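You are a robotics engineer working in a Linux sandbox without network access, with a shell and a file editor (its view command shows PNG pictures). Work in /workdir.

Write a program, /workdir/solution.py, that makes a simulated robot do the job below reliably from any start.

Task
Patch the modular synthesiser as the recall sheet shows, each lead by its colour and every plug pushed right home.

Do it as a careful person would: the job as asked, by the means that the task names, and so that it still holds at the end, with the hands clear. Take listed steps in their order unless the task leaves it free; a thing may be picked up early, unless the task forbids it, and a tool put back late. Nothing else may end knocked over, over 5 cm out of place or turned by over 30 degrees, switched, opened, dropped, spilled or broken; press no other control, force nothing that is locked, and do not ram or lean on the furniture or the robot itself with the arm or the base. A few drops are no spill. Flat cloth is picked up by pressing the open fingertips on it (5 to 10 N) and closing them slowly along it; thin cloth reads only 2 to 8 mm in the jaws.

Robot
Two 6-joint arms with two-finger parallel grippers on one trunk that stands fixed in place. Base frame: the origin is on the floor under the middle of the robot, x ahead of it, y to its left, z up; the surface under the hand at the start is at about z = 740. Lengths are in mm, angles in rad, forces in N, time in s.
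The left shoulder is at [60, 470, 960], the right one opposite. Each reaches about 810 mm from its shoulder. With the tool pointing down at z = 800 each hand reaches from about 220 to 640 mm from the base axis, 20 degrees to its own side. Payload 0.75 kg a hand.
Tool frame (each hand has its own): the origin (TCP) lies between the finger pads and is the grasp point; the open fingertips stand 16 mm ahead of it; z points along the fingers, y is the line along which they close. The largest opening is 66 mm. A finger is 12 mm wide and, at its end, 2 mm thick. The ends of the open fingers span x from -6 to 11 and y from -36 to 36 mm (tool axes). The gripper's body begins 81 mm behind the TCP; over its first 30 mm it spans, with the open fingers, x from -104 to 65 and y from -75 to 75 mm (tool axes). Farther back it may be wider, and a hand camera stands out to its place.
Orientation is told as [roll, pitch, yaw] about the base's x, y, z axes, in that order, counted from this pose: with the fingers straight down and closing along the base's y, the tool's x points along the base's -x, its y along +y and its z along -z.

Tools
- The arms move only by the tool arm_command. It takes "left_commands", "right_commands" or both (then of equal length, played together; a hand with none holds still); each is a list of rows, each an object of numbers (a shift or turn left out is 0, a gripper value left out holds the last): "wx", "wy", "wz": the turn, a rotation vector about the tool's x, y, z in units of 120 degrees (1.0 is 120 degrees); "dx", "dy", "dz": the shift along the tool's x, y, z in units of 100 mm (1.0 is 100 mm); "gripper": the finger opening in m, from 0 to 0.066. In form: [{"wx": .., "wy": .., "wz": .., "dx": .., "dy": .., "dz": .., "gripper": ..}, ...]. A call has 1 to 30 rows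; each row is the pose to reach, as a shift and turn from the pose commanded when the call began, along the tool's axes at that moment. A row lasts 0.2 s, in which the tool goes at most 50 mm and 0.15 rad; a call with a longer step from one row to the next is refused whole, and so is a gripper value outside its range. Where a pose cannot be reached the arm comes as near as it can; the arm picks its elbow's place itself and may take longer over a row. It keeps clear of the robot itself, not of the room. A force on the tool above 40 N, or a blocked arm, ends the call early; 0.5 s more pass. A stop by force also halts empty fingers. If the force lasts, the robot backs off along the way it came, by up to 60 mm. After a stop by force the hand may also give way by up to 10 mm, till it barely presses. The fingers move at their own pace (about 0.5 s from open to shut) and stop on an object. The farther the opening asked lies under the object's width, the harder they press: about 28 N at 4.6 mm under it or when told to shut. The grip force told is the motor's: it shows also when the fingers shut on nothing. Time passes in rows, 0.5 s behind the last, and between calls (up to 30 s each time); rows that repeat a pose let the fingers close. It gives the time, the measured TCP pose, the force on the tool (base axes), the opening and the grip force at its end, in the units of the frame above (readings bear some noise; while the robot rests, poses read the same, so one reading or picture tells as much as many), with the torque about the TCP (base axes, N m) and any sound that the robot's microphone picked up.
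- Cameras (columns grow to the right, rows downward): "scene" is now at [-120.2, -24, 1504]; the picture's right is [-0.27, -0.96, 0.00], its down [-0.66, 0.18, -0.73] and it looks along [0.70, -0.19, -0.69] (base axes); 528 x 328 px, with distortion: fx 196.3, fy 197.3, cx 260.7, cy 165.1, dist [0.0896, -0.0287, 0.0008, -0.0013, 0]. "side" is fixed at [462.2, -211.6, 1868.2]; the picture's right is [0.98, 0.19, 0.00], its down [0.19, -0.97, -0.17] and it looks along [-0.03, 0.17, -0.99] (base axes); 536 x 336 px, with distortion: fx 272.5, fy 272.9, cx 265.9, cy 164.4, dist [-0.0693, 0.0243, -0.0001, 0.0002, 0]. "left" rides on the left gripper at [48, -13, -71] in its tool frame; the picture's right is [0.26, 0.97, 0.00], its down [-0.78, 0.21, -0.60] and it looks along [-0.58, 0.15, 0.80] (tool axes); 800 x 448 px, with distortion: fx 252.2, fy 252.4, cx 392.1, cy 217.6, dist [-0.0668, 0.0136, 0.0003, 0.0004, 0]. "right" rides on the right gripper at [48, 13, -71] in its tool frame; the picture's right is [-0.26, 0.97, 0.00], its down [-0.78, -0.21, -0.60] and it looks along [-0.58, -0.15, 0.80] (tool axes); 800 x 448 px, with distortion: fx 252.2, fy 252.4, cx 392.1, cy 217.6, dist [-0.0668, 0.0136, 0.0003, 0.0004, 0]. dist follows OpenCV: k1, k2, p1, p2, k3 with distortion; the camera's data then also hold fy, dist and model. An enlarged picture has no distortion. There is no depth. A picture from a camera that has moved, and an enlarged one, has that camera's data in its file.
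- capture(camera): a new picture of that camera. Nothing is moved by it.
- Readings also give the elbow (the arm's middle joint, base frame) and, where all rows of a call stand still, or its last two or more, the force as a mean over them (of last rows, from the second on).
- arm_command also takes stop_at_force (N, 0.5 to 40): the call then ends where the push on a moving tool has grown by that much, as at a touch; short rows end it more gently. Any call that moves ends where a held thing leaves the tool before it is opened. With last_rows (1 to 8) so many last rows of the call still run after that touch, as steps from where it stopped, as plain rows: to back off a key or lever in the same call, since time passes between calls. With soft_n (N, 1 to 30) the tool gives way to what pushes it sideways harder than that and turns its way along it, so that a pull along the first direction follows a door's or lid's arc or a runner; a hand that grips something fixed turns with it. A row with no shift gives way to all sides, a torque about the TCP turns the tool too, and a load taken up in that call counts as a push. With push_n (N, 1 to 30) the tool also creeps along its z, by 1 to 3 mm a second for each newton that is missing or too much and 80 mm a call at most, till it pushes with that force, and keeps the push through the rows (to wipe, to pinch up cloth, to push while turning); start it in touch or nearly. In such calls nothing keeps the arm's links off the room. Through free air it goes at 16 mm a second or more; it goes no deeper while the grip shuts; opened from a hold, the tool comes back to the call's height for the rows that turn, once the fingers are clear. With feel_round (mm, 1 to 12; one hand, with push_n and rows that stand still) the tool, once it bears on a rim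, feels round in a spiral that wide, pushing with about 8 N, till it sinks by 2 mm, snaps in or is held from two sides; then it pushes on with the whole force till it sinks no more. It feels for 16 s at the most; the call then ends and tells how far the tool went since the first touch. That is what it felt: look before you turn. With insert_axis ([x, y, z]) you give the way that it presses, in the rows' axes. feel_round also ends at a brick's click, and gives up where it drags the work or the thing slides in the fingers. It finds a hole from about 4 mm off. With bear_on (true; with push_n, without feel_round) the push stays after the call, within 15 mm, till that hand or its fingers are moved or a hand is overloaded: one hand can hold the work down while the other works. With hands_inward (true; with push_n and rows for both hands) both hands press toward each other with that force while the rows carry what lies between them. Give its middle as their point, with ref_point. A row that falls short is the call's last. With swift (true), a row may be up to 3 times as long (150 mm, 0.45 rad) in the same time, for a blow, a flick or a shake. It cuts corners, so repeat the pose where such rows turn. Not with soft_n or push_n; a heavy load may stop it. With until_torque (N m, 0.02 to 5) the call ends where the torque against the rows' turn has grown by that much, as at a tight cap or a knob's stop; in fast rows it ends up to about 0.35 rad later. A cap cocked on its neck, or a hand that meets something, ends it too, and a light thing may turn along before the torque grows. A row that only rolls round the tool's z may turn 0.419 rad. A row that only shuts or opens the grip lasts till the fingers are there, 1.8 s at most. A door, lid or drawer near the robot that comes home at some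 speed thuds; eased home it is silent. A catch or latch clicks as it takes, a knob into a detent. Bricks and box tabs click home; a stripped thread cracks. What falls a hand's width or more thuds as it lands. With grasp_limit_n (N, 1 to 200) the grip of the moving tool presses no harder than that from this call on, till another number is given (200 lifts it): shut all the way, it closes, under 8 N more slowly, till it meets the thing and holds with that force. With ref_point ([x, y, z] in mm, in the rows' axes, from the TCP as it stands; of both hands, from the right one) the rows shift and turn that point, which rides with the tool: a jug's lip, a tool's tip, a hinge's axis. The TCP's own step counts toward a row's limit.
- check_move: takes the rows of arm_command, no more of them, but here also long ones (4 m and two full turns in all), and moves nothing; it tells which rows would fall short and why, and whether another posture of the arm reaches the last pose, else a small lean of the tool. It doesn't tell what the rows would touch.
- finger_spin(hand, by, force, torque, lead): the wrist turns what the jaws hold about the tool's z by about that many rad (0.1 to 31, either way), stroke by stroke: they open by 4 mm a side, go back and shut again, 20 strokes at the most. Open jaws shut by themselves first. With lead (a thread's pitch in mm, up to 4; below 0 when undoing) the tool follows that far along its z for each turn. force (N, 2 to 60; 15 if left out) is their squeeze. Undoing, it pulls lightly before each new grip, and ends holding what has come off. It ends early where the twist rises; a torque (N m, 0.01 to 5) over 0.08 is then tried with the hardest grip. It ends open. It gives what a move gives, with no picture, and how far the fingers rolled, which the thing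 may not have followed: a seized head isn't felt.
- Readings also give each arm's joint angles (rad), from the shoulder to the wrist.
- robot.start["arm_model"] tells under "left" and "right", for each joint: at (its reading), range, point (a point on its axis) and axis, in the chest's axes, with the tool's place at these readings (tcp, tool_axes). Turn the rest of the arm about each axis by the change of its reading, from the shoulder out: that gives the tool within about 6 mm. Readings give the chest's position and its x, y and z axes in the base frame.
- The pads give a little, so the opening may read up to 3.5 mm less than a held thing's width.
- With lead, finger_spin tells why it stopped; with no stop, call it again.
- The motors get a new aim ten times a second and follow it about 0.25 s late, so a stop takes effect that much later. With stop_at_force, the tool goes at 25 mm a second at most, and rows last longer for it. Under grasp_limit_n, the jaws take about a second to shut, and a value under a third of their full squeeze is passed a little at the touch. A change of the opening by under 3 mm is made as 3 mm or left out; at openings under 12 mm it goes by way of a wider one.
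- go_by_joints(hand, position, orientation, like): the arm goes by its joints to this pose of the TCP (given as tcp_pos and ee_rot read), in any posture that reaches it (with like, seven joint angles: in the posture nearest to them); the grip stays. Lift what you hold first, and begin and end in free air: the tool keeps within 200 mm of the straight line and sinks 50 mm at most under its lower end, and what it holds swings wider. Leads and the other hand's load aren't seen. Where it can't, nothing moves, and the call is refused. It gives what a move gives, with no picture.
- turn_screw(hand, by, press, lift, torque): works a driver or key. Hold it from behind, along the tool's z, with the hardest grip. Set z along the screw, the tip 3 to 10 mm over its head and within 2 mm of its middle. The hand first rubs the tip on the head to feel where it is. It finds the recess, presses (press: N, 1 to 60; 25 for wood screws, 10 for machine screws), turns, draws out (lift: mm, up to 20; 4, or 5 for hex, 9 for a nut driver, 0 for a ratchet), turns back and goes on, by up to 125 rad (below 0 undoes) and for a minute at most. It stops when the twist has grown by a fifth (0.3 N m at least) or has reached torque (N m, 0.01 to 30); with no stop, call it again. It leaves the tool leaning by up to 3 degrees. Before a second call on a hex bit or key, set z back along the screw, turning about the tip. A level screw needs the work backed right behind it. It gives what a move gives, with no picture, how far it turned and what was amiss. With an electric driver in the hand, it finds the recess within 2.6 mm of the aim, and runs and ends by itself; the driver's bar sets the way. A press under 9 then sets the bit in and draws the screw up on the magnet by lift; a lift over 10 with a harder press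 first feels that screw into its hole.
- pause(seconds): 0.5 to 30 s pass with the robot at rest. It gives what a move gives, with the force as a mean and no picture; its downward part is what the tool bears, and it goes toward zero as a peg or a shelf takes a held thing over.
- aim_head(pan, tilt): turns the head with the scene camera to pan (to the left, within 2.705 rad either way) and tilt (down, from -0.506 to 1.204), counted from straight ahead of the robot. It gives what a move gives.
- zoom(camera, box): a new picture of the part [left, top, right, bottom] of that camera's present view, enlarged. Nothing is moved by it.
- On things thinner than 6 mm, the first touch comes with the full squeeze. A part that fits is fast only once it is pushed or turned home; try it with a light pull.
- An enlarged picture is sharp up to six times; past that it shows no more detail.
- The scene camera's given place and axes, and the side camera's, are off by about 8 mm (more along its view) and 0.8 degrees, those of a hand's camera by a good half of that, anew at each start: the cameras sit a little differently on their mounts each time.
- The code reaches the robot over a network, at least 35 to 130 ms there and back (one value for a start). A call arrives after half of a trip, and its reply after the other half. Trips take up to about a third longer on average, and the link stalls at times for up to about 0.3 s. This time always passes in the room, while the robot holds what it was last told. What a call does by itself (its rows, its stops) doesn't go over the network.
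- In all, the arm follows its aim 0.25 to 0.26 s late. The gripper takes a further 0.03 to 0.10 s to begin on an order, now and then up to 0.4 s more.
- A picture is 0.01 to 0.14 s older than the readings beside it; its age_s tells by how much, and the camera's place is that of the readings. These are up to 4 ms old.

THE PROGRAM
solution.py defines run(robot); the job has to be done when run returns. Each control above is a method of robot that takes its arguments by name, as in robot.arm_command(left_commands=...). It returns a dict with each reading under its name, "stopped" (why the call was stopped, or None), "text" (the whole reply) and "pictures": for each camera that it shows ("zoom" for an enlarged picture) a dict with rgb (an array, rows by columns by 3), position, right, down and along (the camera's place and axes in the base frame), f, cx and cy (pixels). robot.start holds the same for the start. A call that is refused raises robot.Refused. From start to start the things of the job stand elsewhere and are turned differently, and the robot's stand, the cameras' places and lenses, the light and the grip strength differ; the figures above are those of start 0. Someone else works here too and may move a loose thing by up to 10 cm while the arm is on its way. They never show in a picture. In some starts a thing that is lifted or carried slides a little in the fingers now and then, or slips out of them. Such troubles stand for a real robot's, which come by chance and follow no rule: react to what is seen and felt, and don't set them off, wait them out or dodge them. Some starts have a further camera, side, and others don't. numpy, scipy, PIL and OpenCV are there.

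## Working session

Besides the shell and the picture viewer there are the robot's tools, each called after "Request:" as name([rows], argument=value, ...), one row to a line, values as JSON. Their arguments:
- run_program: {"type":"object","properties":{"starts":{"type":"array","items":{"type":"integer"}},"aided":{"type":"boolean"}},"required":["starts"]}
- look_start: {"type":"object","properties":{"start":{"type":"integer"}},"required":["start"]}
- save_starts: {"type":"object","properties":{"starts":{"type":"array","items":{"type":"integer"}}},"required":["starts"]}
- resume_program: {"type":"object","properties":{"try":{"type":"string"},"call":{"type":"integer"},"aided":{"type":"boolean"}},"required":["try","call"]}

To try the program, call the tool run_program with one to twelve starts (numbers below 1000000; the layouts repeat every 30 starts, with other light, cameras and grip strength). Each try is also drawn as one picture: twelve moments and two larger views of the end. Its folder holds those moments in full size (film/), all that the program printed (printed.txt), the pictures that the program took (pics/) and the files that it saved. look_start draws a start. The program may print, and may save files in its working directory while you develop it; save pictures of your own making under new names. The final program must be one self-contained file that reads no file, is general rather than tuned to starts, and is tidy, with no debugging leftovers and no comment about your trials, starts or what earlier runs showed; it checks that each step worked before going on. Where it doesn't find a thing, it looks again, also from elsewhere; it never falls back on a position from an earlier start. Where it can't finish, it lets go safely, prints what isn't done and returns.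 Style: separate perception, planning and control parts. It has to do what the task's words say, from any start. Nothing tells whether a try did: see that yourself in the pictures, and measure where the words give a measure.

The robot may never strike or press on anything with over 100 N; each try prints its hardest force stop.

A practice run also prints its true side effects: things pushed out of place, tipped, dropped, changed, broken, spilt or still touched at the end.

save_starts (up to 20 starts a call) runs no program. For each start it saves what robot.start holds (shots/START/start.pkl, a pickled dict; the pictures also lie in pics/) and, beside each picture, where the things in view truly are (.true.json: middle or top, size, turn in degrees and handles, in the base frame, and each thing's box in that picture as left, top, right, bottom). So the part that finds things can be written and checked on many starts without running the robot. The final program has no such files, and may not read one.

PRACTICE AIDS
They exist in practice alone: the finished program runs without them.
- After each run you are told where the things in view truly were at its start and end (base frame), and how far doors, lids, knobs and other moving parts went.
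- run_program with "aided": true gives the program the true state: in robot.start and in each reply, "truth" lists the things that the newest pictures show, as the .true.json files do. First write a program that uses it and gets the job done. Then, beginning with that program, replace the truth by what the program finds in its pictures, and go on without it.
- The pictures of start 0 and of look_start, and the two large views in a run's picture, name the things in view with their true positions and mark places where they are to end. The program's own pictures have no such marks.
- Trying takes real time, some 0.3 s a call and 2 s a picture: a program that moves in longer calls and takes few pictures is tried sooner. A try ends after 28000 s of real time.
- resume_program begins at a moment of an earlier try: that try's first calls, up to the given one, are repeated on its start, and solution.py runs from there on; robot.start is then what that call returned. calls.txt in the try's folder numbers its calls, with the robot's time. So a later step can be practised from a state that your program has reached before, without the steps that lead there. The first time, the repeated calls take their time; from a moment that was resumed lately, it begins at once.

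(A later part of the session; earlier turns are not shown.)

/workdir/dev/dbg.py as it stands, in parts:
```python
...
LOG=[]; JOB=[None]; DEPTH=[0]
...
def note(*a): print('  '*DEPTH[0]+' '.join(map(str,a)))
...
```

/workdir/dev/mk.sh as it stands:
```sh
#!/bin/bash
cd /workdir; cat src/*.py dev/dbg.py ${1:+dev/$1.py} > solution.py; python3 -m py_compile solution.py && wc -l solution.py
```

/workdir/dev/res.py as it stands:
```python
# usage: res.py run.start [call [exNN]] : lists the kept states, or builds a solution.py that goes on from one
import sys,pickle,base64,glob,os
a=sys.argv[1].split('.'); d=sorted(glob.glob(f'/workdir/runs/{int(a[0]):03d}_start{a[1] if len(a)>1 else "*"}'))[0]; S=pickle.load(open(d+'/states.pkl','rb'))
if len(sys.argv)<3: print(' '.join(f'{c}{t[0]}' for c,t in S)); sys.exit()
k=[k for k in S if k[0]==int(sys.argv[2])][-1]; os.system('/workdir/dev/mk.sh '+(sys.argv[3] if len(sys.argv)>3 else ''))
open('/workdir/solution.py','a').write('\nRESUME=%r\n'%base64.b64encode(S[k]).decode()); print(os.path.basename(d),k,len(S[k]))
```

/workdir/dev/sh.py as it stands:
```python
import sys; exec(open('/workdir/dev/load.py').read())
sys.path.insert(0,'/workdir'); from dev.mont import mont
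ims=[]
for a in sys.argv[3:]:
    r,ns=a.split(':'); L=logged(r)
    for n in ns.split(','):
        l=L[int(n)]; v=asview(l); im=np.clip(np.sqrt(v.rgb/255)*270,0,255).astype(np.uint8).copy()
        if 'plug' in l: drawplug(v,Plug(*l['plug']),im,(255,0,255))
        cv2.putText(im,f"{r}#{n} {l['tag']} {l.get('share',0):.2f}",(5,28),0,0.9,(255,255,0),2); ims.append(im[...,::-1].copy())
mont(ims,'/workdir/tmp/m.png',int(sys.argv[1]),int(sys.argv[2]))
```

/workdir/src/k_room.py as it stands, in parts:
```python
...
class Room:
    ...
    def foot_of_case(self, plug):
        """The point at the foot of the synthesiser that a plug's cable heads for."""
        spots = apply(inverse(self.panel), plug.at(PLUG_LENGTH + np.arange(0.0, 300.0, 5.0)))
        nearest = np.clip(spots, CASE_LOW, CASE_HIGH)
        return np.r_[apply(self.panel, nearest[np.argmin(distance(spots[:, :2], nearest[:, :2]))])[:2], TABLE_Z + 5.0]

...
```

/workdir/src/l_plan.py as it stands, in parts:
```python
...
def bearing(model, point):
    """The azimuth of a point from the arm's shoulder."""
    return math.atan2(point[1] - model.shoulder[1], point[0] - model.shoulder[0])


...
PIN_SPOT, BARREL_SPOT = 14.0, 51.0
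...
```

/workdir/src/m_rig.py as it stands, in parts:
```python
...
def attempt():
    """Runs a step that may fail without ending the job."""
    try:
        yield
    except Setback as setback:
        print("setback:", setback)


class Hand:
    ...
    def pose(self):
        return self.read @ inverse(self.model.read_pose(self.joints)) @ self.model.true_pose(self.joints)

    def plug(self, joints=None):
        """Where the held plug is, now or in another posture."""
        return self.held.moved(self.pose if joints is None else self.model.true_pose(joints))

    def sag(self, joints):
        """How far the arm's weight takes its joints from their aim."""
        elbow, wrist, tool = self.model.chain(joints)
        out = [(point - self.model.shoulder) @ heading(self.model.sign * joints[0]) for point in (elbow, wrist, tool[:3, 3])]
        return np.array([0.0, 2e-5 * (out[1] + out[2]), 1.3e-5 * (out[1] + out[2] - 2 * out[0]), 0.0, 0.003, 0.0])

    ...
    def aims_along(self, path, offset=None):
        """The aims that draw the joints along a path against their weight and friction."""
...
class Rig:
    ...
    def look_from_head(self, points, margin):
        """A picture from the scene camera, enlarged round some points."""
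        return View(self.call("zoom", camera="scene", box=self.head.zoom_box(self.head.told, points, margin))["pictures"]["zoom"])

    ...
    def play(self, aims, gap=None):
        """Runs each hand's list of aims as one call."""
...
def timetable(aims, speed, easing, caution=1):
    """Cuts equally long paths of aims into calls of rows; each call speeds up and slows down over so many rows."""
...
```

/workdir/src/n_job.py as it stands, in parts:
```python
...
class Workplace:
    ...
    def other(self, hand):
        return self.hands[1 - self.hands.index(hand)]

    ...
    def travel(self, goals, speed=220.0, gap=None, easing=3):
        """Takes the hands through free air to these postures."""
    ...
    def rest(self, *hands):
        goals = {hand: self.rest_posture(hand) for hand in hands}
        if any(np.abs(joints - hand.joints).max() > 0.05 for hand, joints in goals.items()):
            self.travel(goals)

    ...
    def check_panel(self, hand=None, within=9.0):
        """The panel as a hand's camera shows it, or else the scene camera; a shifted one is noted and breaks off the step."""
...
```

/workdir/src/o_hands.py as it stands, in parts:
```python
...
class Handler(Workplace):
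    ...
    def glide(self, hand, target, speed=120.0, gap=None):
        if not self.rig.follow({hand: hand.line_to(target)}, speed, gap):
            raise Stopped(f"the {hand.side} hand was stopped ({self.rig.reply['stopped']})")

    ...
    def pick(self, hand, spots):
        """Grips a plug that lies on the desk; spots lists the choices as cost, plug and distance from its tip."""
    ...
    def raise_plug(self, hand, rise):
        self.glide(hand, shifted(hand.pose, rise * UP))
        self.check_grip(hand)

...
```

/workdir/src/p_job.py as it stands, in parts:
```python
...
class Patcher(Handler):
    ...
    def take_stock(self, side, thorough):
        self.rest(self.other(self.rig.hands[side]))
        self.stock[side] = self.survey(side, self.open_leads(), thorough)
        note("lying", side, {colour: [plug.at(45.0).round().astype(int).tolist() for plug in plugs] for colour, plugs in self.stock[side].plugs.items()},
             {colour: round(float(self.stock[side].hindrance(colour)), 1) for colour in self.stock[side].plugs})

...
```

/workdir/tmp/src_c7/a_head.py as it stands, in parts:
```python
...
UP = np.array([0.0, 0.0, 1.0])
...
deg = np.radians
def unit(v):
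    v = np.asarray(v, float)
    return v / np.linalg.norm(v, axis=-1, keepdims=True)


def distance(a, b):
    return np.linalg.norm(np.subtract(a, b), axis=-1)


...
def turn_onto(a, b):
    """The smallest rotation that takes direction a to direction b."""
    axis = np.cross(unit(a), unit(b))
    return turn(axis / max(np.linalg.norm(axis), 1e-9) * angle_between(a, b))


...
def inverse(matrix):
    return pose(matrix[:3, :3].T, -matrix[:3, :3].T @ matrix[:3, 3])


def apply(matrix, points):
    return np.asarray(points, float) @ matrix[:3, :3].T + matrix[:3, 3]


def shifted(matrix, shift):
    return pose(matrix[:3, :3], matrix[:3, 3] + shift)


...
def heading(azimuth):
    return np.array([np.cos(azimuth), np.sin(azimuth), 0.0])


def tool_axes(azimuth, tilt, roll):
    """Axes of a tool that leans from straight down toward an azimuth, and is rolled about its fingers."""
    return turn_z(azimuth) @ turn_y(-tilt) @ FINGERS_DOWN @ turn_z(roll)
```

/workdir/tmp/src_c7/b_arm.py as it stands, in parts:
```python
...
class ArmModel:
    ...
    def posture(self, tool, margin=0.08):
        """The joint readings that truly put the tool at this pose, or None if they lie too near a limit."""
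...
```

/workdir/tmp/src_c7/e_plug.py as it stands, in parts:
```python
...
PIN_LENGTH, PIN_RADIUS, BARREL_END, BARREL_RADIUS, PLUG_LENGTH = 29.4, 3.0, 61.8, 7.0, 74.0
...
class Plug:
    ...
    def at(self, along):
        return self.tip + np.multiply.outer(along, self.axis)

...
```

Request:
resume_program(try="050_start88", call=163)

```text
start 88: the program ran to its end; ended at 352 s after 43 calls; force stops 0; side effects: modular yellow lead a is still touched; picture: runs/055_start88/film.png
truly, at the start (base frame, mm): yellow patch lead middle [495.0, 140.0, 743.0]; yellow patch plug middle [588.0, 230.0, 747.0], turned 125.0 degrees; yellow patch plug middle [612.0, 192.0, 747.0], turned 123.0 degrees; white patch lead middle [367.0, -381.0, 743.0]; white patch plug middle [492.0, -358.0, 747.0], turned 90.0 degrees; white patch plug middle [492.0, -403.0, 747.0], turned 90.0 degrees; blue patch lead middle [292.0, 250.0, 744.0]; blue patch plug middle [417.0, 278.0, 747.0], turned 85.0 degrees; blue patch plug middle [418.0, 231.0, 747.0], turned 93.0 degrees; green patch lead middle [423.0, -218.0, 743.0]; green patch plug middle [548.0, -244.0, 747.0], turned 70.0 degrees; green patch plug middle [531.0, -286.0, 747.0], turned 67.0 degrees; red patch lead middle [413.0, 281.0, 743.0]; red patch plug middle [520.0, 351.0, 747.0], turned 113.0 degrees; red patch plug middle [537.0, 310.0, 747.0], turned 113.0 degrees; purple patch lead middle [315.0, -457.0, 743.0]
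truly, at the end (base frame, mm): yellow patch lead middle [474.0, 131.0, 771.0]; yellow patch plug middle [469.0, 140.0, 912.0], turned -177.0 degrees; yellow patch plug middle [612.0, 192.0, 747.0], turned 123.0 degrees; white patch lead middle [367.0, -386.0, 743.0]; white patch plug middle [489.0, -398.0, 747.0], turned 72.0 degrees; white patch plug middle [491.0, -413.0, 747.0], turned 85.0 degrees; blue patch lead middle [292.0, 250.0, 744.0]; blue patch plug middle [417.0, 278.0, 747.0], turned 85.0 degrees; blue patch plug middle [418.0, 231.0, 747.0], turned 93.0 degrees; green patch lead middle [366.0, -68.0, 922.0]; green patch plug middle [365.0, -138.0, 808.0], turned -158.0 degrees; green patch plug middle [399.0, -23.0, 808.0], turned -37.0 degrees; red patch lead middle [413.0, 281.0, 743.0]; red patch plug middle [520.0, 351.0, 747.0], turned 113.0 degrees; red patch plug middle [537.0, 310.0, 747.0], turned 113.0 degrees; purple patch lead middle [315.0, -457.0, 743.0]
e measured
30 False [451.7 151.3 881.5] 138.0 [  1.2  -4.9 -14.3] 12.2 14
                                                                                                                                                                                                                                                                                                                                                                                                                                                                                                                                                                                                                                                                                                                                                                                                                                                                                                                                                                                                                                                                                                                                                                                                                                                                                                                                                                         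                                                                                                                                                                                                                                                                                                                                                                                                                                                                                                                                                                                                                                                                                                                                                                                                                                                                                                                                                                                                                                                                                                                       
seated 2 t 351.1 real 88
```

```bash
cd /workdir && grep -v '^\s*$' runs/055_start88/printed.txt | tail -22; python3 dev/sh.py 4 400 55.88:5,7,8,9,10,11,12,14
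```

```text
holds at 51.5 slant -77.7 [-0.1 10. ] 12.2
anchor [451.7 131.7 745. ] [105.4 178.5 -55. ] 131.183237121954
chose at 0.56
chose at 0.54
chose at 0.66
[ 1.1  0.8  1.6 -1.8  1.5  2.5] [-0.2 -0.1 -1. ]
5 True [467.9 148.5 869.6] 127.0 [ 0.9 -2.7 -6.9] 12.2 5
8 True [467.1 148.6 875.8] 133.0 [  0.4  -3.6 -12. ] 12.2 6
11 True [466.5 147.9 881.3] 138.0 [  0.   -4.3 -15.7] 12.2 7
14 True [466.  148.2 881.1] 138.0 [  0.8  -6.4 -18.4] 12.2 8
STOPPED stopped in row 7 (left hand): the arm was blocked; the commanded pose is now the measured 
17 False [465.  149.  878.4] 135.0 [  2.4  -8.7 -21.1] 12.2 9
20 True [463.1 149.2 881.3] 138.0 [  1.1  -5.5 -15.3] 12.2 10
STOPPED stopped in row 3 (left hand): the arm was blocked; the commanded pose is now the measured 
23 False [462.2 149.1 879.5] 136.0 [  2.1  -8.6 -21.5] 12.2 11
STOPPED stopped in row 14 (left hand): the arm was blocked; the commanded pose is now the measured
26 False [459.1 149.9 880.4] 137.0 [  1.2  -4.8 -14.4] 12.2 12
STOPPED stopped in row 13 (left hand): the arm was blocked; the commanded pose is now the measured
29 False [455.7 150.6 880.6] 137.0 [  1.1  -5.  -14.1] 12.2 13
STOPPED stopped in row 13 (left hand): the arm was blocked; the commanded pose is now the measured
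30 False [451.7 151.3 881.5] 138.0 [  1.2  -4.9 -14.3] 12.2 14
seated 2 t 351.1 real 88
```

View /workdir/tmp/m.png

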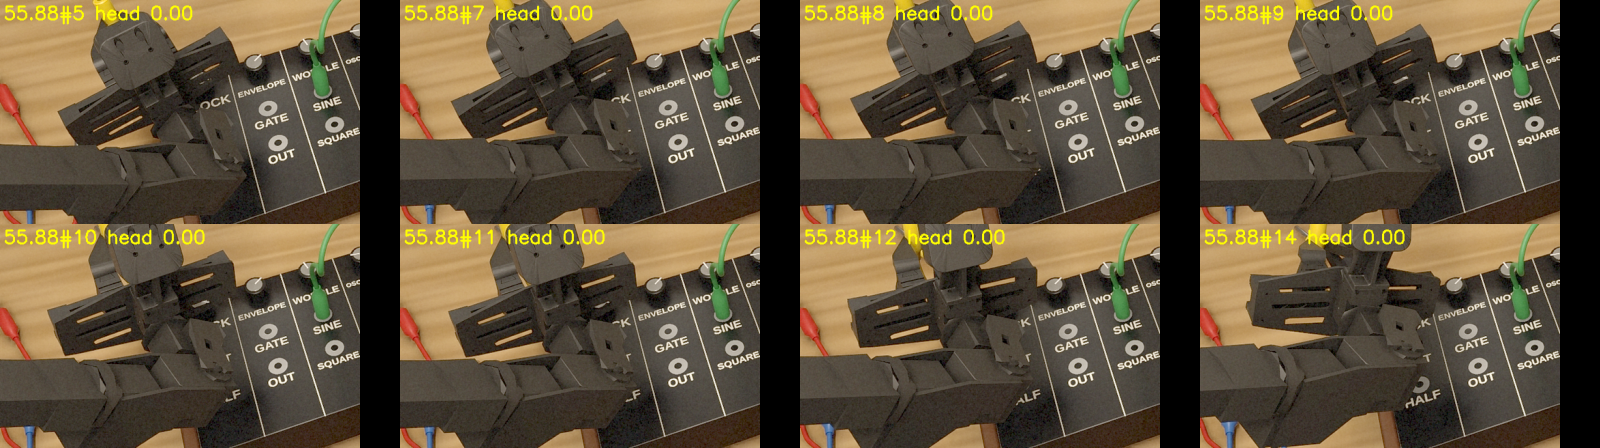

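```bash
cd /workdir && cat > dev/ex27.py <<'E'

def job(w,tag):
    side,w.lead,which,tilt=EXP; hand=w.rig.hands[side]; other=w.other(hand); P=w.room.panel
    plugs=sorted(w.stock[side].plugs[w.lead],key=lambda p:abs(apply(inverse(P),p.at(PLUG_LENGTH))[1]))
    w.rest(other); w.pick(hand,[(0.0,plugs[which],BARREL_SPOT)]); w.raise_plug(hand,20.0)
    anchor=w.room.foot_of_case(hand.plug()); free=distance(anchor,hand.plug().at(PLUG_LENGTH)); note('anchor',anchor,apply(inverse(P),anchor),free)
    level=unit((hand.plug().at(PLUG_LENGTH)-anchor)*[1,1,0])
    A0=hand.pose[:3,:3]; z=tool_axes(bearing(hand.model,anchor),deg(tilt),0)[:,2]; A=turn_onto(A0[:,2],z)@A0
    for rise in (30,55,80):
        d=math.cos(deg(rise))*level+math.sin(deg(rise))*UP; T=pose(A,anchor+(free-5)*d); w.glide(hand,T,80.0)
    corner=apply(P,[50,-hand.model.sign*120,-20])[None]
    def look():
        v=w.rig.look_from_head(corner,130.0); LOG.append(dict(tag='head',view={a:b for a,b in v.__dict__.items() if a!='rgb'},tint=1.0)); w.rig.look(hand,apply(hand.pose,[[0,0,20.]]),50.0); return len(LOG)-2
    note(hand.joints,hand.plug().axis)
    for k in range(1,24):
        j=hand.model.posture(shifted(T,15*k*d)); aims=np.array([hand.aim,j-hand.sag(j)])
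        ok=all(w.rig.play(c) for c in timetable({hand:aims},25.0,2))
        note(k*15,ok,hand.pose[:3,3]-T[:3,3],hand.force,hand.gap,(hand.aim-hand.joints).round(3).tolist(),look())
        if hand.gap<3 or not ok: break
EXP=('left','yellow',1,10)
E
python3 dev/res.py 50.88 163 ex27
```

```text
2616 solution.py
050_start88 (163, 'advance') 202693
```

Request:
resume_program(try="050_start88", call=163)

```text
start 88: the program ran to its end; ended at 348 s after 66 calls; force stops 0; side effects: modular yellow lead a is still touched; picture: runs/056_start88/film.png
truly, at the start (base frame, mm): yellow patch lead middle [495.0, 140.0, 743.0]; yellow patch plug middle [588.0, 230.0, 747.0], turned 125.0 degrees; yellow patch plug middle [612.0, 192.0, 747.0], turned 123.0 degrees; white patch lead middle [367.0, -381.0, 743.0]; white patch plug middle [492.0, -358.0, 747.0], turned 90.0 degrees; white patch plug middle [492.0, -403.0, 747.0], turned 90.0 degrees; blue patch lead middle [292.0, 250.0, 744.0]; blue patch plug middle [417.0, 278.0, 747.0], turned 85.0 degrees; blue patch plug middle [418.0, 231.0, 747.0], turned 93.0 degrees; green patch lead middle [423.0, -218.0, 743.0]; green patch plug middle [548.0, -244.0, 747.0], turned 70.0 degrees; green patch plug middle [531.0, -286.0, 747.0], turned 67.0 degrees; red patch lead middle [413.0, 281.0, 743.0]; red patch plug middle [520.0, 351.0, 747.0], turned 113.0 degrees; red patch plug middle [537.0, 310.0, 747.0], turned 113.0 degrees; purple patch lead middle [315.0, -457.0, 743.0]
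truly, at the end (base frame, mm): yellow patch lead middle [465.0, 129.0, 864.0]; yellow patch plug middle [480.0, 163.0, 1083.0], turned -173.0 degrees; yellow patch plug middle [526.0, 63.0, 747.0], turned -95.0 degrees; white patch lead middle [367.0, -386.0, 743.0]; white patch plug middle [489.0, -398.0, 747.0], turned 72.0 degrees; white patch plug middle [491.0, -413.0, 747.0], turned 85.0 degrees; blue patch lead middle [292.0, 250.0, 744.0]; blue patch plug middle [417.0, 278.0, 747.0], turned 85.0 degrees; blue patch plug middle [418.0, 231.0, 747.0], turned 93.0 degrees; green patch lead middle [381.0, -75.0, 923.0]; green patch plug middle [373.0, -143.0, 809.0], turned -164.0 degrees; green patch plug middle [419.0, -32.0, 810.0], turned -43.0 degrees; red patch lead middle [413.0, 281.0, 743.0]; red patch plug middle [520.0, 351.0, 747.0], turned 113.0 degrees; red patch plug middle [537.0, 310.0, 747.0], turned 113.0 degrees; purple patch lead middle [315.0, -457.0, 743.0]
 is not subscriptable") ['run:2590', 'job:2612', 'sag:1371', 'chain:165']
                                                                                                                                                                                                                                                                                                                                                                                                                                                                                                                                                                                                                                                                                                                                                                                                                                                                                                                                                                                                                                                                                                                                                                                                                                                                                                                                                                         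                                                                                                                                                                                                                                                                                                                                                                                                                                                                                                                                                                                                                                                                                                                                                                                                                                                                                                                                                                                                                                                                                                                       
seated 2 t 347.3 real 96
```

```bash
cd /workdir && grep -v '^\s*$' runs/056_start88/printed.txt | tail -28
```

```text
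  chose at 0.82
  fit#0 0.93 [-1.9 -2.2  4.1] 2.3
  fit#1 0.94 [ 0.6  0.6 -2. ] 0.5
  fit#2 0.95 [ 0.1  0.  -0.7] 0.3
  down [-0.4 -0.1 -0.4] [-0.6 -0.6  3. ]
  grip#3 left 1.5 0.83
  holds at 51.1 slant -77.0 [-0.2  9.4] 12.2
grip#4 left 0.3 0.80
holds at 51.2 slant -77.0 [-0.2  9.4] 12.2
anchor [439.7 132.3 745. ] [ 93.6 180.1 -55. ] 140.40402955436534
[ 0.7  0.5  1.4 -0.   1.   1.2] [-0.8 -0.5  0.2]
15 True [-2.6  7.2 -3.4] [ 1.1 -1.  -8.3] 12.2 [-0.001, -0.042, -0.032, 0.011, 0.008, -0.009] 5
30 True [-1.7  7.   9.8] [ 1.7  0.7 -8.5] 12.2 [-0.006, -0.044, -0.034, 0.012, 0.01, -0.008] 7
45 True [-1.6  8.3 19.2] [  1.4  -1.3 -11.1] 12.2 [-0.007, -0.053, -0.035, 0.01, 0.002, -0.006] 9
60 True [-1.4  8.6 30.1] [  1.1  -1.2 -14.4] 12.2 [-0.01, -0.056, -0.039, 0.007, 0.002, -0.004] 11
75 True [-1.9  7.7 39.8] [ -1.   -2.1 -18.2] 12.2 [-0.015, -0.064, -0.045, 0.001, 0.002, 0.0] 13
90 True [-0.7  6.3 52.1] [ -0.3  -1.2 -18.7] 12.2 [-0.02, -0.07, -0.044, 0.001, 0.002, -0.002] 15
105 True [ 1.   6.9 63.1] [  0.4  -2.5 -18.2] 12.2 [-0.022, -0.073, -0.051, -0.0, 0.005, -0.006] 17
120 True [ 3.6  6.4 78.5] [ -0.6  -2.3 -19.4] 12.2 [-0.022, -0.071, -0.049, -0.001, 0.003, -0.006] 19
135 True [ 8.2  7.7 95.3] [  0.2  -2.2 -18.3] 12.2 [-0.02, -0.068, -0.047, -0.003, 0.003, -0.002] 21
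150 True [ 11.1   8.5 112.4] [  0.4  -1.5 -17.6] 12.2 [-0.02, -0.062, -0.05, -0.002, 0.006, -0.001] 23
165 True [ 14.2   9.7 134.7] [ -2.    0.3 -16.4] 12.2 [-0.02, -0.053, -0.041, -0.001, -0.003, -0.004] 25
180 True [ 16.3  10.9 155.2] [ -4.7   1.3 -16. ] 12.2 [-0.021, -0.04, -0.047, -0.0, 0.001, -0.003] 27
195 True [ 18.   12.2 178.8] [ -6.2   2.2 -17.5] 12.2 [-0.022, -0.023, -0.046, 0.001, 0.003, -0.003] 29
210 True [ 19.7  12.4 189.6] [ -5.9   2.  -20.7] 12.2 [-0.024, -0.024, -0.058, 0.001, 0.007, -0.003] 31
225 True [ 21.9  12.6 202.2] [ -8.5   3.3 -22.6] 12.2 [-0.027, -0.021, -0.072, -0.0, 0.011, -0.001] 33
FAILED 347.3 TypeError("'NoneType' object is not subscriptable") ['run:2590', 'job:2612', 'sag:1371', 'chain:165']
seated 2 t 347.3 real 96
```

```bash
cd /workdir && python3 dev/sh.py 4 400 56.88:5,15,27,33,6,16,28,34
```

```text
(no output)
```

View /workdir/tmp/m.png

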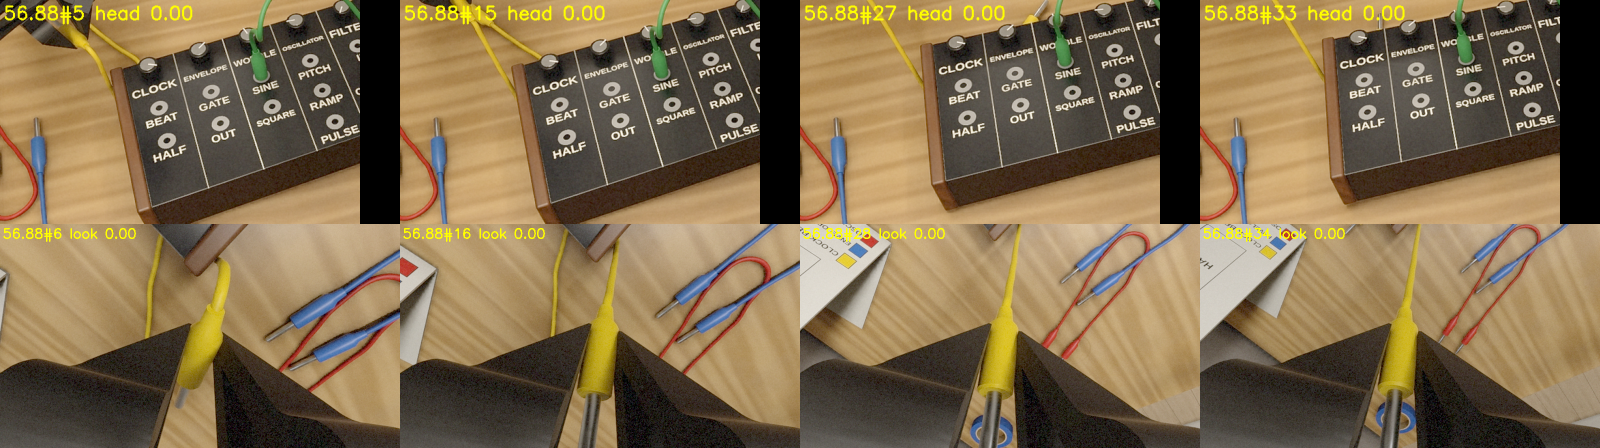

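```bash
cd /workdir && cat > dev/ex27.py <<'E'

def job(w,tag):
    side,w.lead,which=EXP; hand=w.rig.hands[side]; other=w.other(hand); P=w.room.panel
    if side not in w.stock: w.take_stock(side,False)
    plugs=sorted(w.stock[side].plugs[w.lead],key=lambda p:abs(apply(inverse(P),p.at(PLUG_LENGTH))[1]))
    w.rest(other); w.pick(hand,[(0.0,plugs[which],BARREL_SPOT)]); w.raise_plug(hand,20.0)
    anchor=w.room.foot_of_case(hand.plug()); note('anchor',anchor,apply(inverse(P),anchor))
    xy=(anchor+15*unit((hand.plug().at(PLUG_LENGTH)-anchor)*[1,1,0]))[:2]; path=[]
    for z in np.arange(900.,1230.,15):
        for tilt in range(0,70,3):
            j=hand.model.posture(pose(tool_axes(bearing(hand.model,xy),deg(tilt),0),[*xy,z]),0.2)
            if j is not None: path.append((z,tilt,j)); break
    w.travel({hand:path[0][2]},60.0)
    corner=apply(P,[50,-hand.model.sign*120,-20])[None]
    def look():
        v=w.rig.look_from_head(corner,150.0); LOG.append(dict(tag='head',view={a:b for a,b in v.__dict__.items() if a!='rgb'},tint=1.0)); return len(LOG)-1
    for z,tilt,j in path[1:]:
        aims=np.array([hand.aim,j-hand.sag(j)])
        ok=all(w.rig.play(c) for c in timetable({hand:aims},40.0,2))
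        note(z,tilt,ok,hand.pose[:3,3]-[*xy,0],hand.force,hand.gap,look() if z>1040 else '')
        if hand.gap<3 or not ok: break
    with attempt(): w.check_panel()
EXP=('left','yellow',1)
E
python3 dev/res.py 50.88 163 ex27
```

```text
2619 solution.py
050_start88 (163, 'advance') 202693
```

Request:
resume_program(try="050_start88", call=163)

```text
start 88: the program ran to its end; ended at 337 s after 40 calls; force stops 0; side effects: modular yellow lead a is still touched; picture: runs/057_start88/film.png
truly, at the start (base frame, mm): yellow patch lead middle [495.0, 140.0, 743.0]; yellow patch plug middle [588.0, 230.0, 747.0], turned 125.0 degrees; yellow patch plug middle [612.0, 192.0, 747.0], turned 123.0 degrees; white patch lead middle [367.0, -381.0, 743.0]; white patch plug middle [492.0, -358.0, 747.0], turned 90.0 degrees; white patch plug middle [492.0, -403.0, 747.0], turned 90.0 degrees; blue patch lead middle [292.0, 250.0, 744.0]; blue patch plug middle [417.0, 278.0, 747.0], turned 85.0 degrees; blue patch plug middle [418.0, 231.0, 747.0], turned 93.0 degrees; green patch lead middle [423.0, -218.0, 743.0]; green patch plug middle [548.0, -244.0, 747.0], turned 70.0 degrees; green patch plug middle [531.0, -286.0, 747.0], turned 67.0 degrees; red patch lead middle [413.0, 281.0, 743.0]; red patch plug middle [520.0, 351.0, 747.0], turned 113.0 degrees; red patch plug middle [537.0, 310.0, 747.0], turned 113.0 degrees; purple patch lead middle [315.0, -457.0, 743.0]
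truly, at the end (base frame, mm): yellow patch lead middle [451.0, 118.0, 847.0]; yellow patch plug middle [458.0, 130.0, 1060.0], turned 117.0 degrees; yellow patch plug middle [510.0, 27.0, 750.0], turned -143.0 degrees; white patch lead middle [367.0, -386.0, 743.0]; white patch plug middle [489.0, -398.0, 747.0], turned 72.0 degrees; white patch plug middle [491.0, -413.0, 747.0], turned 85.0 degrees; blue patch lead middle [292.0, 250.0, 744.0]; blue patch plug middle [417.0, 278.0, 747.0], turned 85.0 degrees; blue patch plug middle [418.0, 231.0, 747.0], turned 93.0 degrees; green patch lead middle [375.0, -71.0, 922.0]; green patch plug middle [370.0, -140.0, 808.0], turned -162.0 degrees; green patch plug middle [411.0, -28.0, 808.0], turned -41.0 degrees; red patch lead middle [413.0, 281.0, 743.0]; red patch plug middle [520.0, 351.0, 747.0], turned 113.0 degrees; red patch plug middle [537.0, 310.0, 747.0], turned 113.0 degrees; purple patch lead middle [315.0, -457.0, 743.0]
11.2 -2.5] 0.90 [11.1 -2.7] 3.9
setback: the synthesiser has been shifted
                                                                                                                                                                                                                                                                                                                                                                                                                                                                                                                                                                                                                                                                                                                                                                                                                                                                                                                                                                                                                                                                                                                                                                                                                                                                                                                                                                         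                                                                                                                                                                                                                                                                                                                                                                                                                                                                                                                                                                                                                                                                                                                                                                                                                                                                                                                                                                                                                                                                                                                       
seated 2 t 335.5 real 76
```

```bash
cd /workdir && grep -v '^\s*$' runs/057_start88/printed.txt | tail -28;  python3 dev/sh.py 6 265 57.88:5,6,7,8,9,10,11,12,13,14,15,16
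```

```text
  fit#0 0.92 [-2.1 -2.1  4. ] 2.3
  fit#1 0.94 [ 0.6  0.1 -1.8] 0.4
  fit#2 0.95 [ 0.5  0.4 -0.7] 0.5
  down [-0.4  0.9 -0.6] [-0.9  1.7  3. ]
  grip#3 left 1.5 0.80
  holds at 50.8 slant -76.7 [-0.1  9.4] 12.2
grip#4 left 0.3 0.82
holds at 51.0 slant -76.7 [-0.1  9.7] 12.2
anchor [439.2 130.8 745. ] [ 92.9 178.6 -55. ]
915.0 0 True [ -4.6   4.6 893.3] [  1.5  -1.7 -10. ] 12.2 
930.0 0 True [ -4.5   4.2 904.1] [  2.1  -1.7 -11.5] 12.2 
945.0 0 True [ -5.5   4.8 914.4] [  1.   -1.4 -13. ] 12.2 
960.0 0 True [ -6.4   4.4 925.9] [ -0.3  -1.6 -17.7] 12.2 
975.0 0 True [ -5.5   3.4 939.2] [  0.9  -2.  -15.9] 12.2 
990.0 0 True [ -5.2   3.  953.1] [ -0.6  -1.2 -18.5] 12.2 
1005.0 0 True [ -4.8   2.6 968.3] [  0.1  -0.9 -18.2] 12.2 
1020.0 0 True [ -3.5   1.4 988.5] [ -0.5  -0.3 -15.7] 12.2 
1035.0 0 True [  -2.5    0.7 1009.8] [ -2.9   1.7 -16.2] 12.2 
1050.0 0 True [  -2.9    1.3 1031.1] [ -4.    2.7 -15.3] 12.2 5
1065.0 3 True [   1.    -1.4 1032.9] [ 7.  -5.7 -8.9] 12.2 6
1080.0 6 True [   4.9   -4.3 1031.3] [ 14.4 -12.2  -5.1] 12.2 7
1095.0 6 True [   2.1   -2.6 1058.6] [  0.9  -0.9 -15.3] 12.2 8
1110.0 9 True [   5.    -6.5 1059.6] [ 11.5 -11.4  -9.3] 12.2 9
STOPPED stopped in row 4 (left hand): the arm was blocked; the commanded pose is now the measured 
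1125.0 12 False [   9.9   -9.4 1056.6] [ 0.5  0.5 -3.8] 12.2 10
panel check 0.69 [11.2 -2.5] 0.90 [11.1 -2.7] 3.9
setback: the synthesiser has been shifted
seated 2 t 335.5 real 76Traceback (most recent call last):
  File "/workdir/dev/sh.py", line 7, in <module>
    l=L[int(n)]; v=asview(l); im=np.clip(np.sqrt(v.rgb/255)*270,0,255).astype(np.uint8).copy()
      ~^^^^^^^^
IndexError: list index out of range
```

View /workdir/tmp/m.png

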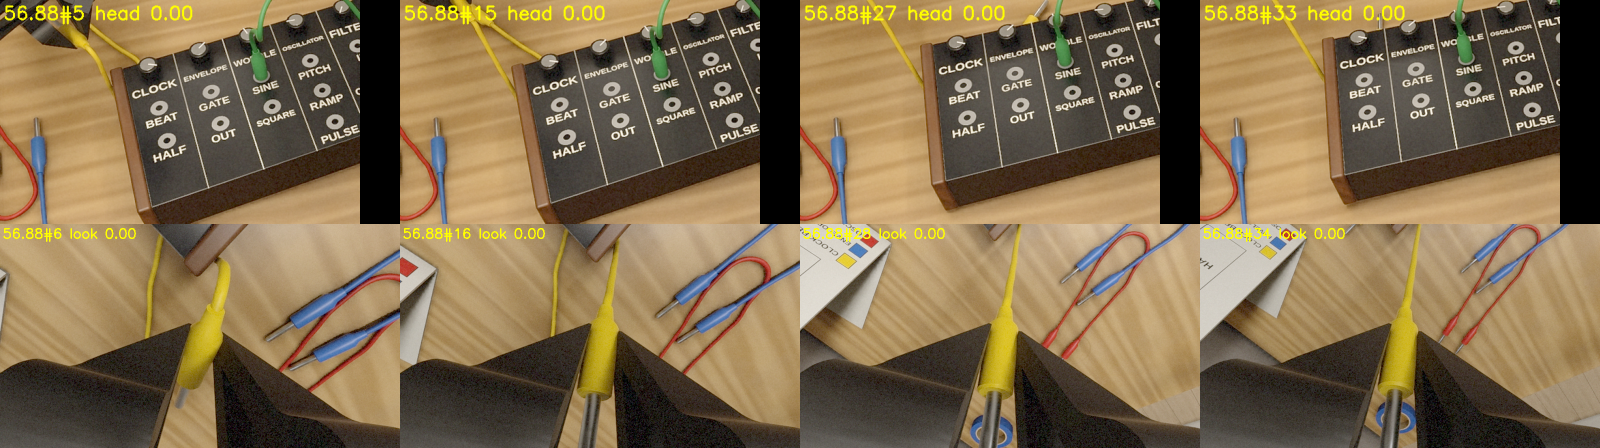

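```bash
cd /workdir && python3 - <<'E'
from dev.ed import *
sub('dev/ex27.py','range(0,70,3)','[EXP[3]]')
sub('dev/ex27.py','side,w.lead,which=EXP','side,w.lead,which,_=EXP')
sub('dev/ex27.py',"EXP=('left','yellow',1)","EXP=('left','yellow',1,40)")
sub('dev/ex27.py',"hand.force,hand.gap,look()","hand.force,hand.gap,(hand.aim-hand.joints).round(3).tolist(),look()")
E
python3 dev/res.py 50.88 163 ex27
```

```text
2619 solution.py
050_start88 (163, 'advance') 202693
```

Request:
resume_program(try="050_start88", call=163)

```text
start 88: the program ran to its end; ended at 323 s after 25 calls; force stops 0; side effects: modular yellow lead a is still touched; picture: runs/058_start88/film.png
truly, at the start (base frame, mm): yellow patch lead middle [495.0, 140.0, 743.0]; yellow patch plug middle [588.0, 230.0, 747.0], turned 125.0 degrees; yellow patch plug middle [612.0, 192.0, 747.0], turned 123.0 degrees; white patch lead middle [367.0, -381.0, 743.0]; white patch plug middle [492.0, -358.0, 747.0], turned 90.0 degrees; white patch plug middle [492.0, -403.0, 747.0], turned 90.0 degrees; blue patch lead middle [292.0, 250.0, 744.0]; blue patch plug middle [417.0, 278.0, 747.0], turned 85.0 degrees; blue patch plug middle [418.0, 231.0, 747.0], turned 93.0 degrees; green patch lead middle [423.0, -218.0, 743.0]; green patch plug middle [548.0, -244.0, 747.0], turned 70.0 degrees; green patch plug middle [531.0, -286.0, 747.0], turned 67.0 degrees; red patch lead middle [413.0, 281.0, 743.0]; red patch plug middle [520.0, 351.0, 747.0], turned 113.0 degrees; red patch plug middle [537.0, 310.0, 747.0], turned 113.0 degrees; purple patch lead middle [315.0, -457.0, 743.0]
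truly, at the end (base frame, mm): yellow patch lead middle [467.0, 127.0, 780.0]; yellow patch plug middle [454.0, 139.0, 939.0], turned 115.0 degrees; yellow patch plug middle [600.0, 178.0, 747.0], turned 130.0 degrees; white patch lead middle [367.0, -386.0, 743.0]; white patch plug middle [489.0, -398.0, 747.0], turned 72.0 degrees; white patch plug middle [491.0, -413.0, 747.0], turned 85.0 degrees; blue patch lead middle [292.0, 250.0, 744.0]; blue patch plug middle [417.0, 278.0, 747.0], turned 85.0 degrees; blue patch plug middle [418.0, 231.0, 747.0], turned 93.0 degrees; green patch lead middle [366.0, -68.0, 922.0]; green patch plug middle [366.0, -138.0, 808.0], turned -158.0 degrees; green patch plug middle [400.0, -23.0, 808.0], turned -37.0 degrees; red patch lead middle [413.0, 281.0, 743.0]; red patch plug middle [520.0, 351.0, 747.0], turned 113.0 degrees; red patch plug middle [537.0, 310.0, 747.0], turned 113.0 degrees; purple patch lead middle [315.0, -457.0, 743.0]
2.2 [0.0, -0.018, -0.008, 0.0, -0.003, 0.0] 
panel check 0.89 [ 2.1 -0.8]
                                                                                                                                                                                                                                                                                                                                                                                                                                                                                                                                                                                                                                                                                                                                                                                                                                                                                                                                                                                                                                                                                                                                                                                                                                                                                                                                                                          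                                                                                                                                                                                                                                                                                                                                                                                                                                                                                                                                                                                                                                                                                                                                                                                                                                                                                                                                                                                                                                                                                                                      
seated 2 t 321.5 real 44
```

```bash
cd /workdir && grep -v '^\s*$' runs/058_start88/printed.txt | tail -26
```

```text
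>pick yellow left t=296 c=165
  chose at 0.82
  fit#0 0.93 [-2.  -2.1  3.9] 2.3
  fit#1 0.95 [ 0.5  0.2 -1.8] 0.6
  fit#2 0.93 [ 0.4  0.3 -0.6] 0.4
  down [-0.  -0.4 -0.3] [-0.3  0.9  0.9]
  grip#3 left 1.5 0.77
  holds at 50.9 slant -76.6 [-0.1  9.3] 12.2
grip#4 left 0.3 0.83
holds at 51.0 slant -76.6 [-0.2  9.6] 12.2
anchor [449.7 132.3 745. ] [103.5 179.2 -55. ]
945.0 40 True [-11.9   5.7 910. ] [  0.9  -0.1 -16.4] 12.2 [-0.007, -0.061, -0.044, 0.012, -0.001, -0.01] 
960.0 40 True [-14.5   5.6 916.1] [  0.4  -3.  -19.3] 12.2 [-0.01, -0.074, -0.045, 0.007, -0.016, -0.012] 
975.0 40 True [-14.2   4.9 920.9] [  3.   -3.  -20.6] 12.2 [-0.01, -0.092, -0.045, 0.002, -0.017, -0.006] 
990.0 40 True [-12.9   3.5 928.3] [  4.2  -5.7 -20.5] 12.2 [-0.009, -0.11, -0.043, -0.001, -0.018, -0.004] 
1005.0 40 True [-12.8   4.1 933.4] [  5.5  -5.1 -22.1] 12.2 [-0.009, -0.124, -0.048, 0.005, -0.018, -0.009] 
STOPPED stopped in row 4 (left hand): the arm was blocked; the commanded pose is now the measured 
1020.0 40 False [-13.4   4.6 935.8] [ 0.1 -0.5 -4.9] 12.2 [0.0, -0.018, -0.008, 0.0, -0.003, 0.0] 
panel check 0.89 [ 2.1 -0.8]
seated 2 t 321.5 real 44
```

```bash
cd /workdir && cat > dev/ex27.py <<'E'

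def job(w,tag):
    side,w.lead,tilt,leans,speed=EXP; hand=w.rig.hands[side]; other=w.other(hand); P=w.room.panel
    if side not in w.stock: w.take_stock(side,False)
    plug=min(w.stock[side].plugs[w.lead],key=lambda p:distance(w.room.foot_of_case(p),hand.model.shoulder))
    w.rest(other); w.pick(hand,[(0.0,plug,BARREL_SPOT)]); w.raise_plug(hand,20.0)
    anchor=w.room.foot_of_case(hand.plug()); note('anchor',anchor,apply(inverse(P),anchor))
    az=bearing(hand.model,anchor)
    def look():
        v=w.rig.look_from_head(apply(P,[[50,-hand.model.sign*100,-20]]),200.0); LOG.append(dict(tag='head',view={a:b for a,b in v.__dict__.items() if a!='rgb'},tint=1.0)); return len(LOG)-1
    for lean in leans:
        zs=np.arange(max(900.,hand.pose[2,3]),1240.,15)
        path=[hand.model.posture(pose(tool_axes(az,deg(tilt),0),anchor+(z-745)*(UP-math.tan(deg(lean))*heading(az))),0.05) for z in zs]
        note(lean,sum(j is None for j in path)); path=[j for j in path if j is not None]
        path=list(np.linspace(hand.joints,path[0],8)[1:])+path[1:]
        aims=np.array([hand.aim]+hand.aims_along(path))
        for c in timetable({hand:aims},speed,3):
            ok=w.rig.play(c); note(ok,hand.pose[:3,3],hand.force,hand.gap,(hand.aim-hand.joints).round(3).tolist(),look())
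            if not ok: break
        if ok or hand.gap<3: break
    with attempt(): w.check_panel()
EXP=('left','yellow',30,(13,20,27),70.0)
E
python3 dev/res.py 50.88 163 ex27
```

```text
2618 solution.py
050_start88 (163, 'advance') 202693
```

Request:
resume_program(try="050_start88", call=163)

```text
start 88: the program ran to its end; ended at 324 s after 25 calls; force stops 0; side effects: modular yellow lead a is still touched; picture: runs/059_start88/film.png
truly, at the start (base frame, mm): yellow patch lead middle [495.0, 140.0, 743.0]; yellow patch plug middle [588.0, 230.0, 747.0], turned 125.0 degrees; yellow patch plug middle [612.0, 192.0, 747.0], turned 123.0 degrees; white patch lead middle [367.0, -381.0, 743.0]; white patch plug middle [492.0, -358.0, 747.0], turned 90.0 degrees; white patch plug middle [492.0, -403.0, 747.0], turned 90.0 degrees; blue patch lead middle [292.0, 250.0, 744.0]; blue patch plug middle [417.0, 278.0, 747.0], turned 85.0 degrees; blue patch plug middle [418.0, 231.0, 747.0], turned 93.0 degrees; green patch lead middle [423.0, -218.0, 743.0]; green patch plug middle [548.0, -244.0, 747.0], turned 70.0 degrees; green patch plug middle [531.0, -286.0, 747.0], turned 67.0 degrees; red patch lead middle [413.0, 281.0, 743.0]; red patch plug middle [520.0, 351.0, 747.0], turned 113.0 degrees; red patch plug middle [537.0, 310.0, 747.0], turned 113.0 degrees; purple patch lead middle [315.0, -457.0, 743.0]
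truly, at the end (base frame, mm): yellow patch lead middle [355.0, 198.0, 1018.0]; yellow patch plug middle [356.0, 200.0, 1233.0], turned 115.0 degrees; yellow patch plug middle [360.0, 182.0, 804.0], turned -102.0 degrees; white patch lead middle [367.0, -386.0, 743.0]; white patch plug middle [489.0, -398.0, 747.0], turned 72.0 degrees; white patch plug middle [491.0, -413.0, 747.0], turned 85.0 degrees; blue patch lead middle [292.0, 250.0, 744.0]; blue patch plug middle [417.0, 278.0, 747.0], turned 85.0 degrees; blue patch plug middle [418.0, 231.0, 747.0], turned 93.0 degrees; green patch lead middle [347.0, -63.0, 922.0]; green patch plug middle [355.0, -133.0, 808.0], turned -151.0 degrees; green patch plug middle [373.0, -14.0, 808.0], turned -30.0 degrees; red patch lead middle [413.0, 281.0, 743.0]; red patch plug middle [520.0, 351.0, 747.0], turned 113.0 degrees; red patch plug middle [537.0, 310.0, 747.0], turned 113.0 degrees; purple patch lead middle [315.0, -457.0, 743.0]
-9.7  5.9] 0.89 [-21.   3.] 7.2
setback: the synthesiser has been shifted
                                                                                                                                                                                                                                                                                                                                                                                                                                                                                                                                                                                                                                                                                                                                                                                                                                                                                                                                                                                                                                                                                                                                                                                                                                                                                                                                                                       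                                                                                                                                                                                                                                                                                                                                                                                                                                                                                                                                                                                                                                                                                                                                                                                                                                                                                                                                                                                                                                                                                                                         
seated 2 t 323.0 real 45
```

```bash
cd /workdir && grep -v '^\s*$' runs/059_start88/printed.txt | tail -n +9
```

```text
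grip#4 left 0.3 0.69
grip#4 left 4.0 0.82
holds at 52.7 slant -79.6 [ 0.2 11.8] 12.2
anchor [441.5 131.5 745. ] [ 95.3 179.2 -55. ]
13 0
True [399.6 166.1 926.5] [  3.7  -4.3 -18.6] 12.2 [0.001, -0.069, -0.03, -0.0, -0.006, -0.006] 5
True [ 357.1  202.8 1227.4] [-1.8  1.4 -3.6] 12.2 [-0.004, -0.011, -0.01, 0.008, -0.007, -0.008] 6
panel check 0.10 [-9.7  5.9] 0.89 [-21.   3.] 7.2
setback: the synthesiser has been shifted
seated 2 t 323.0 real 45
```

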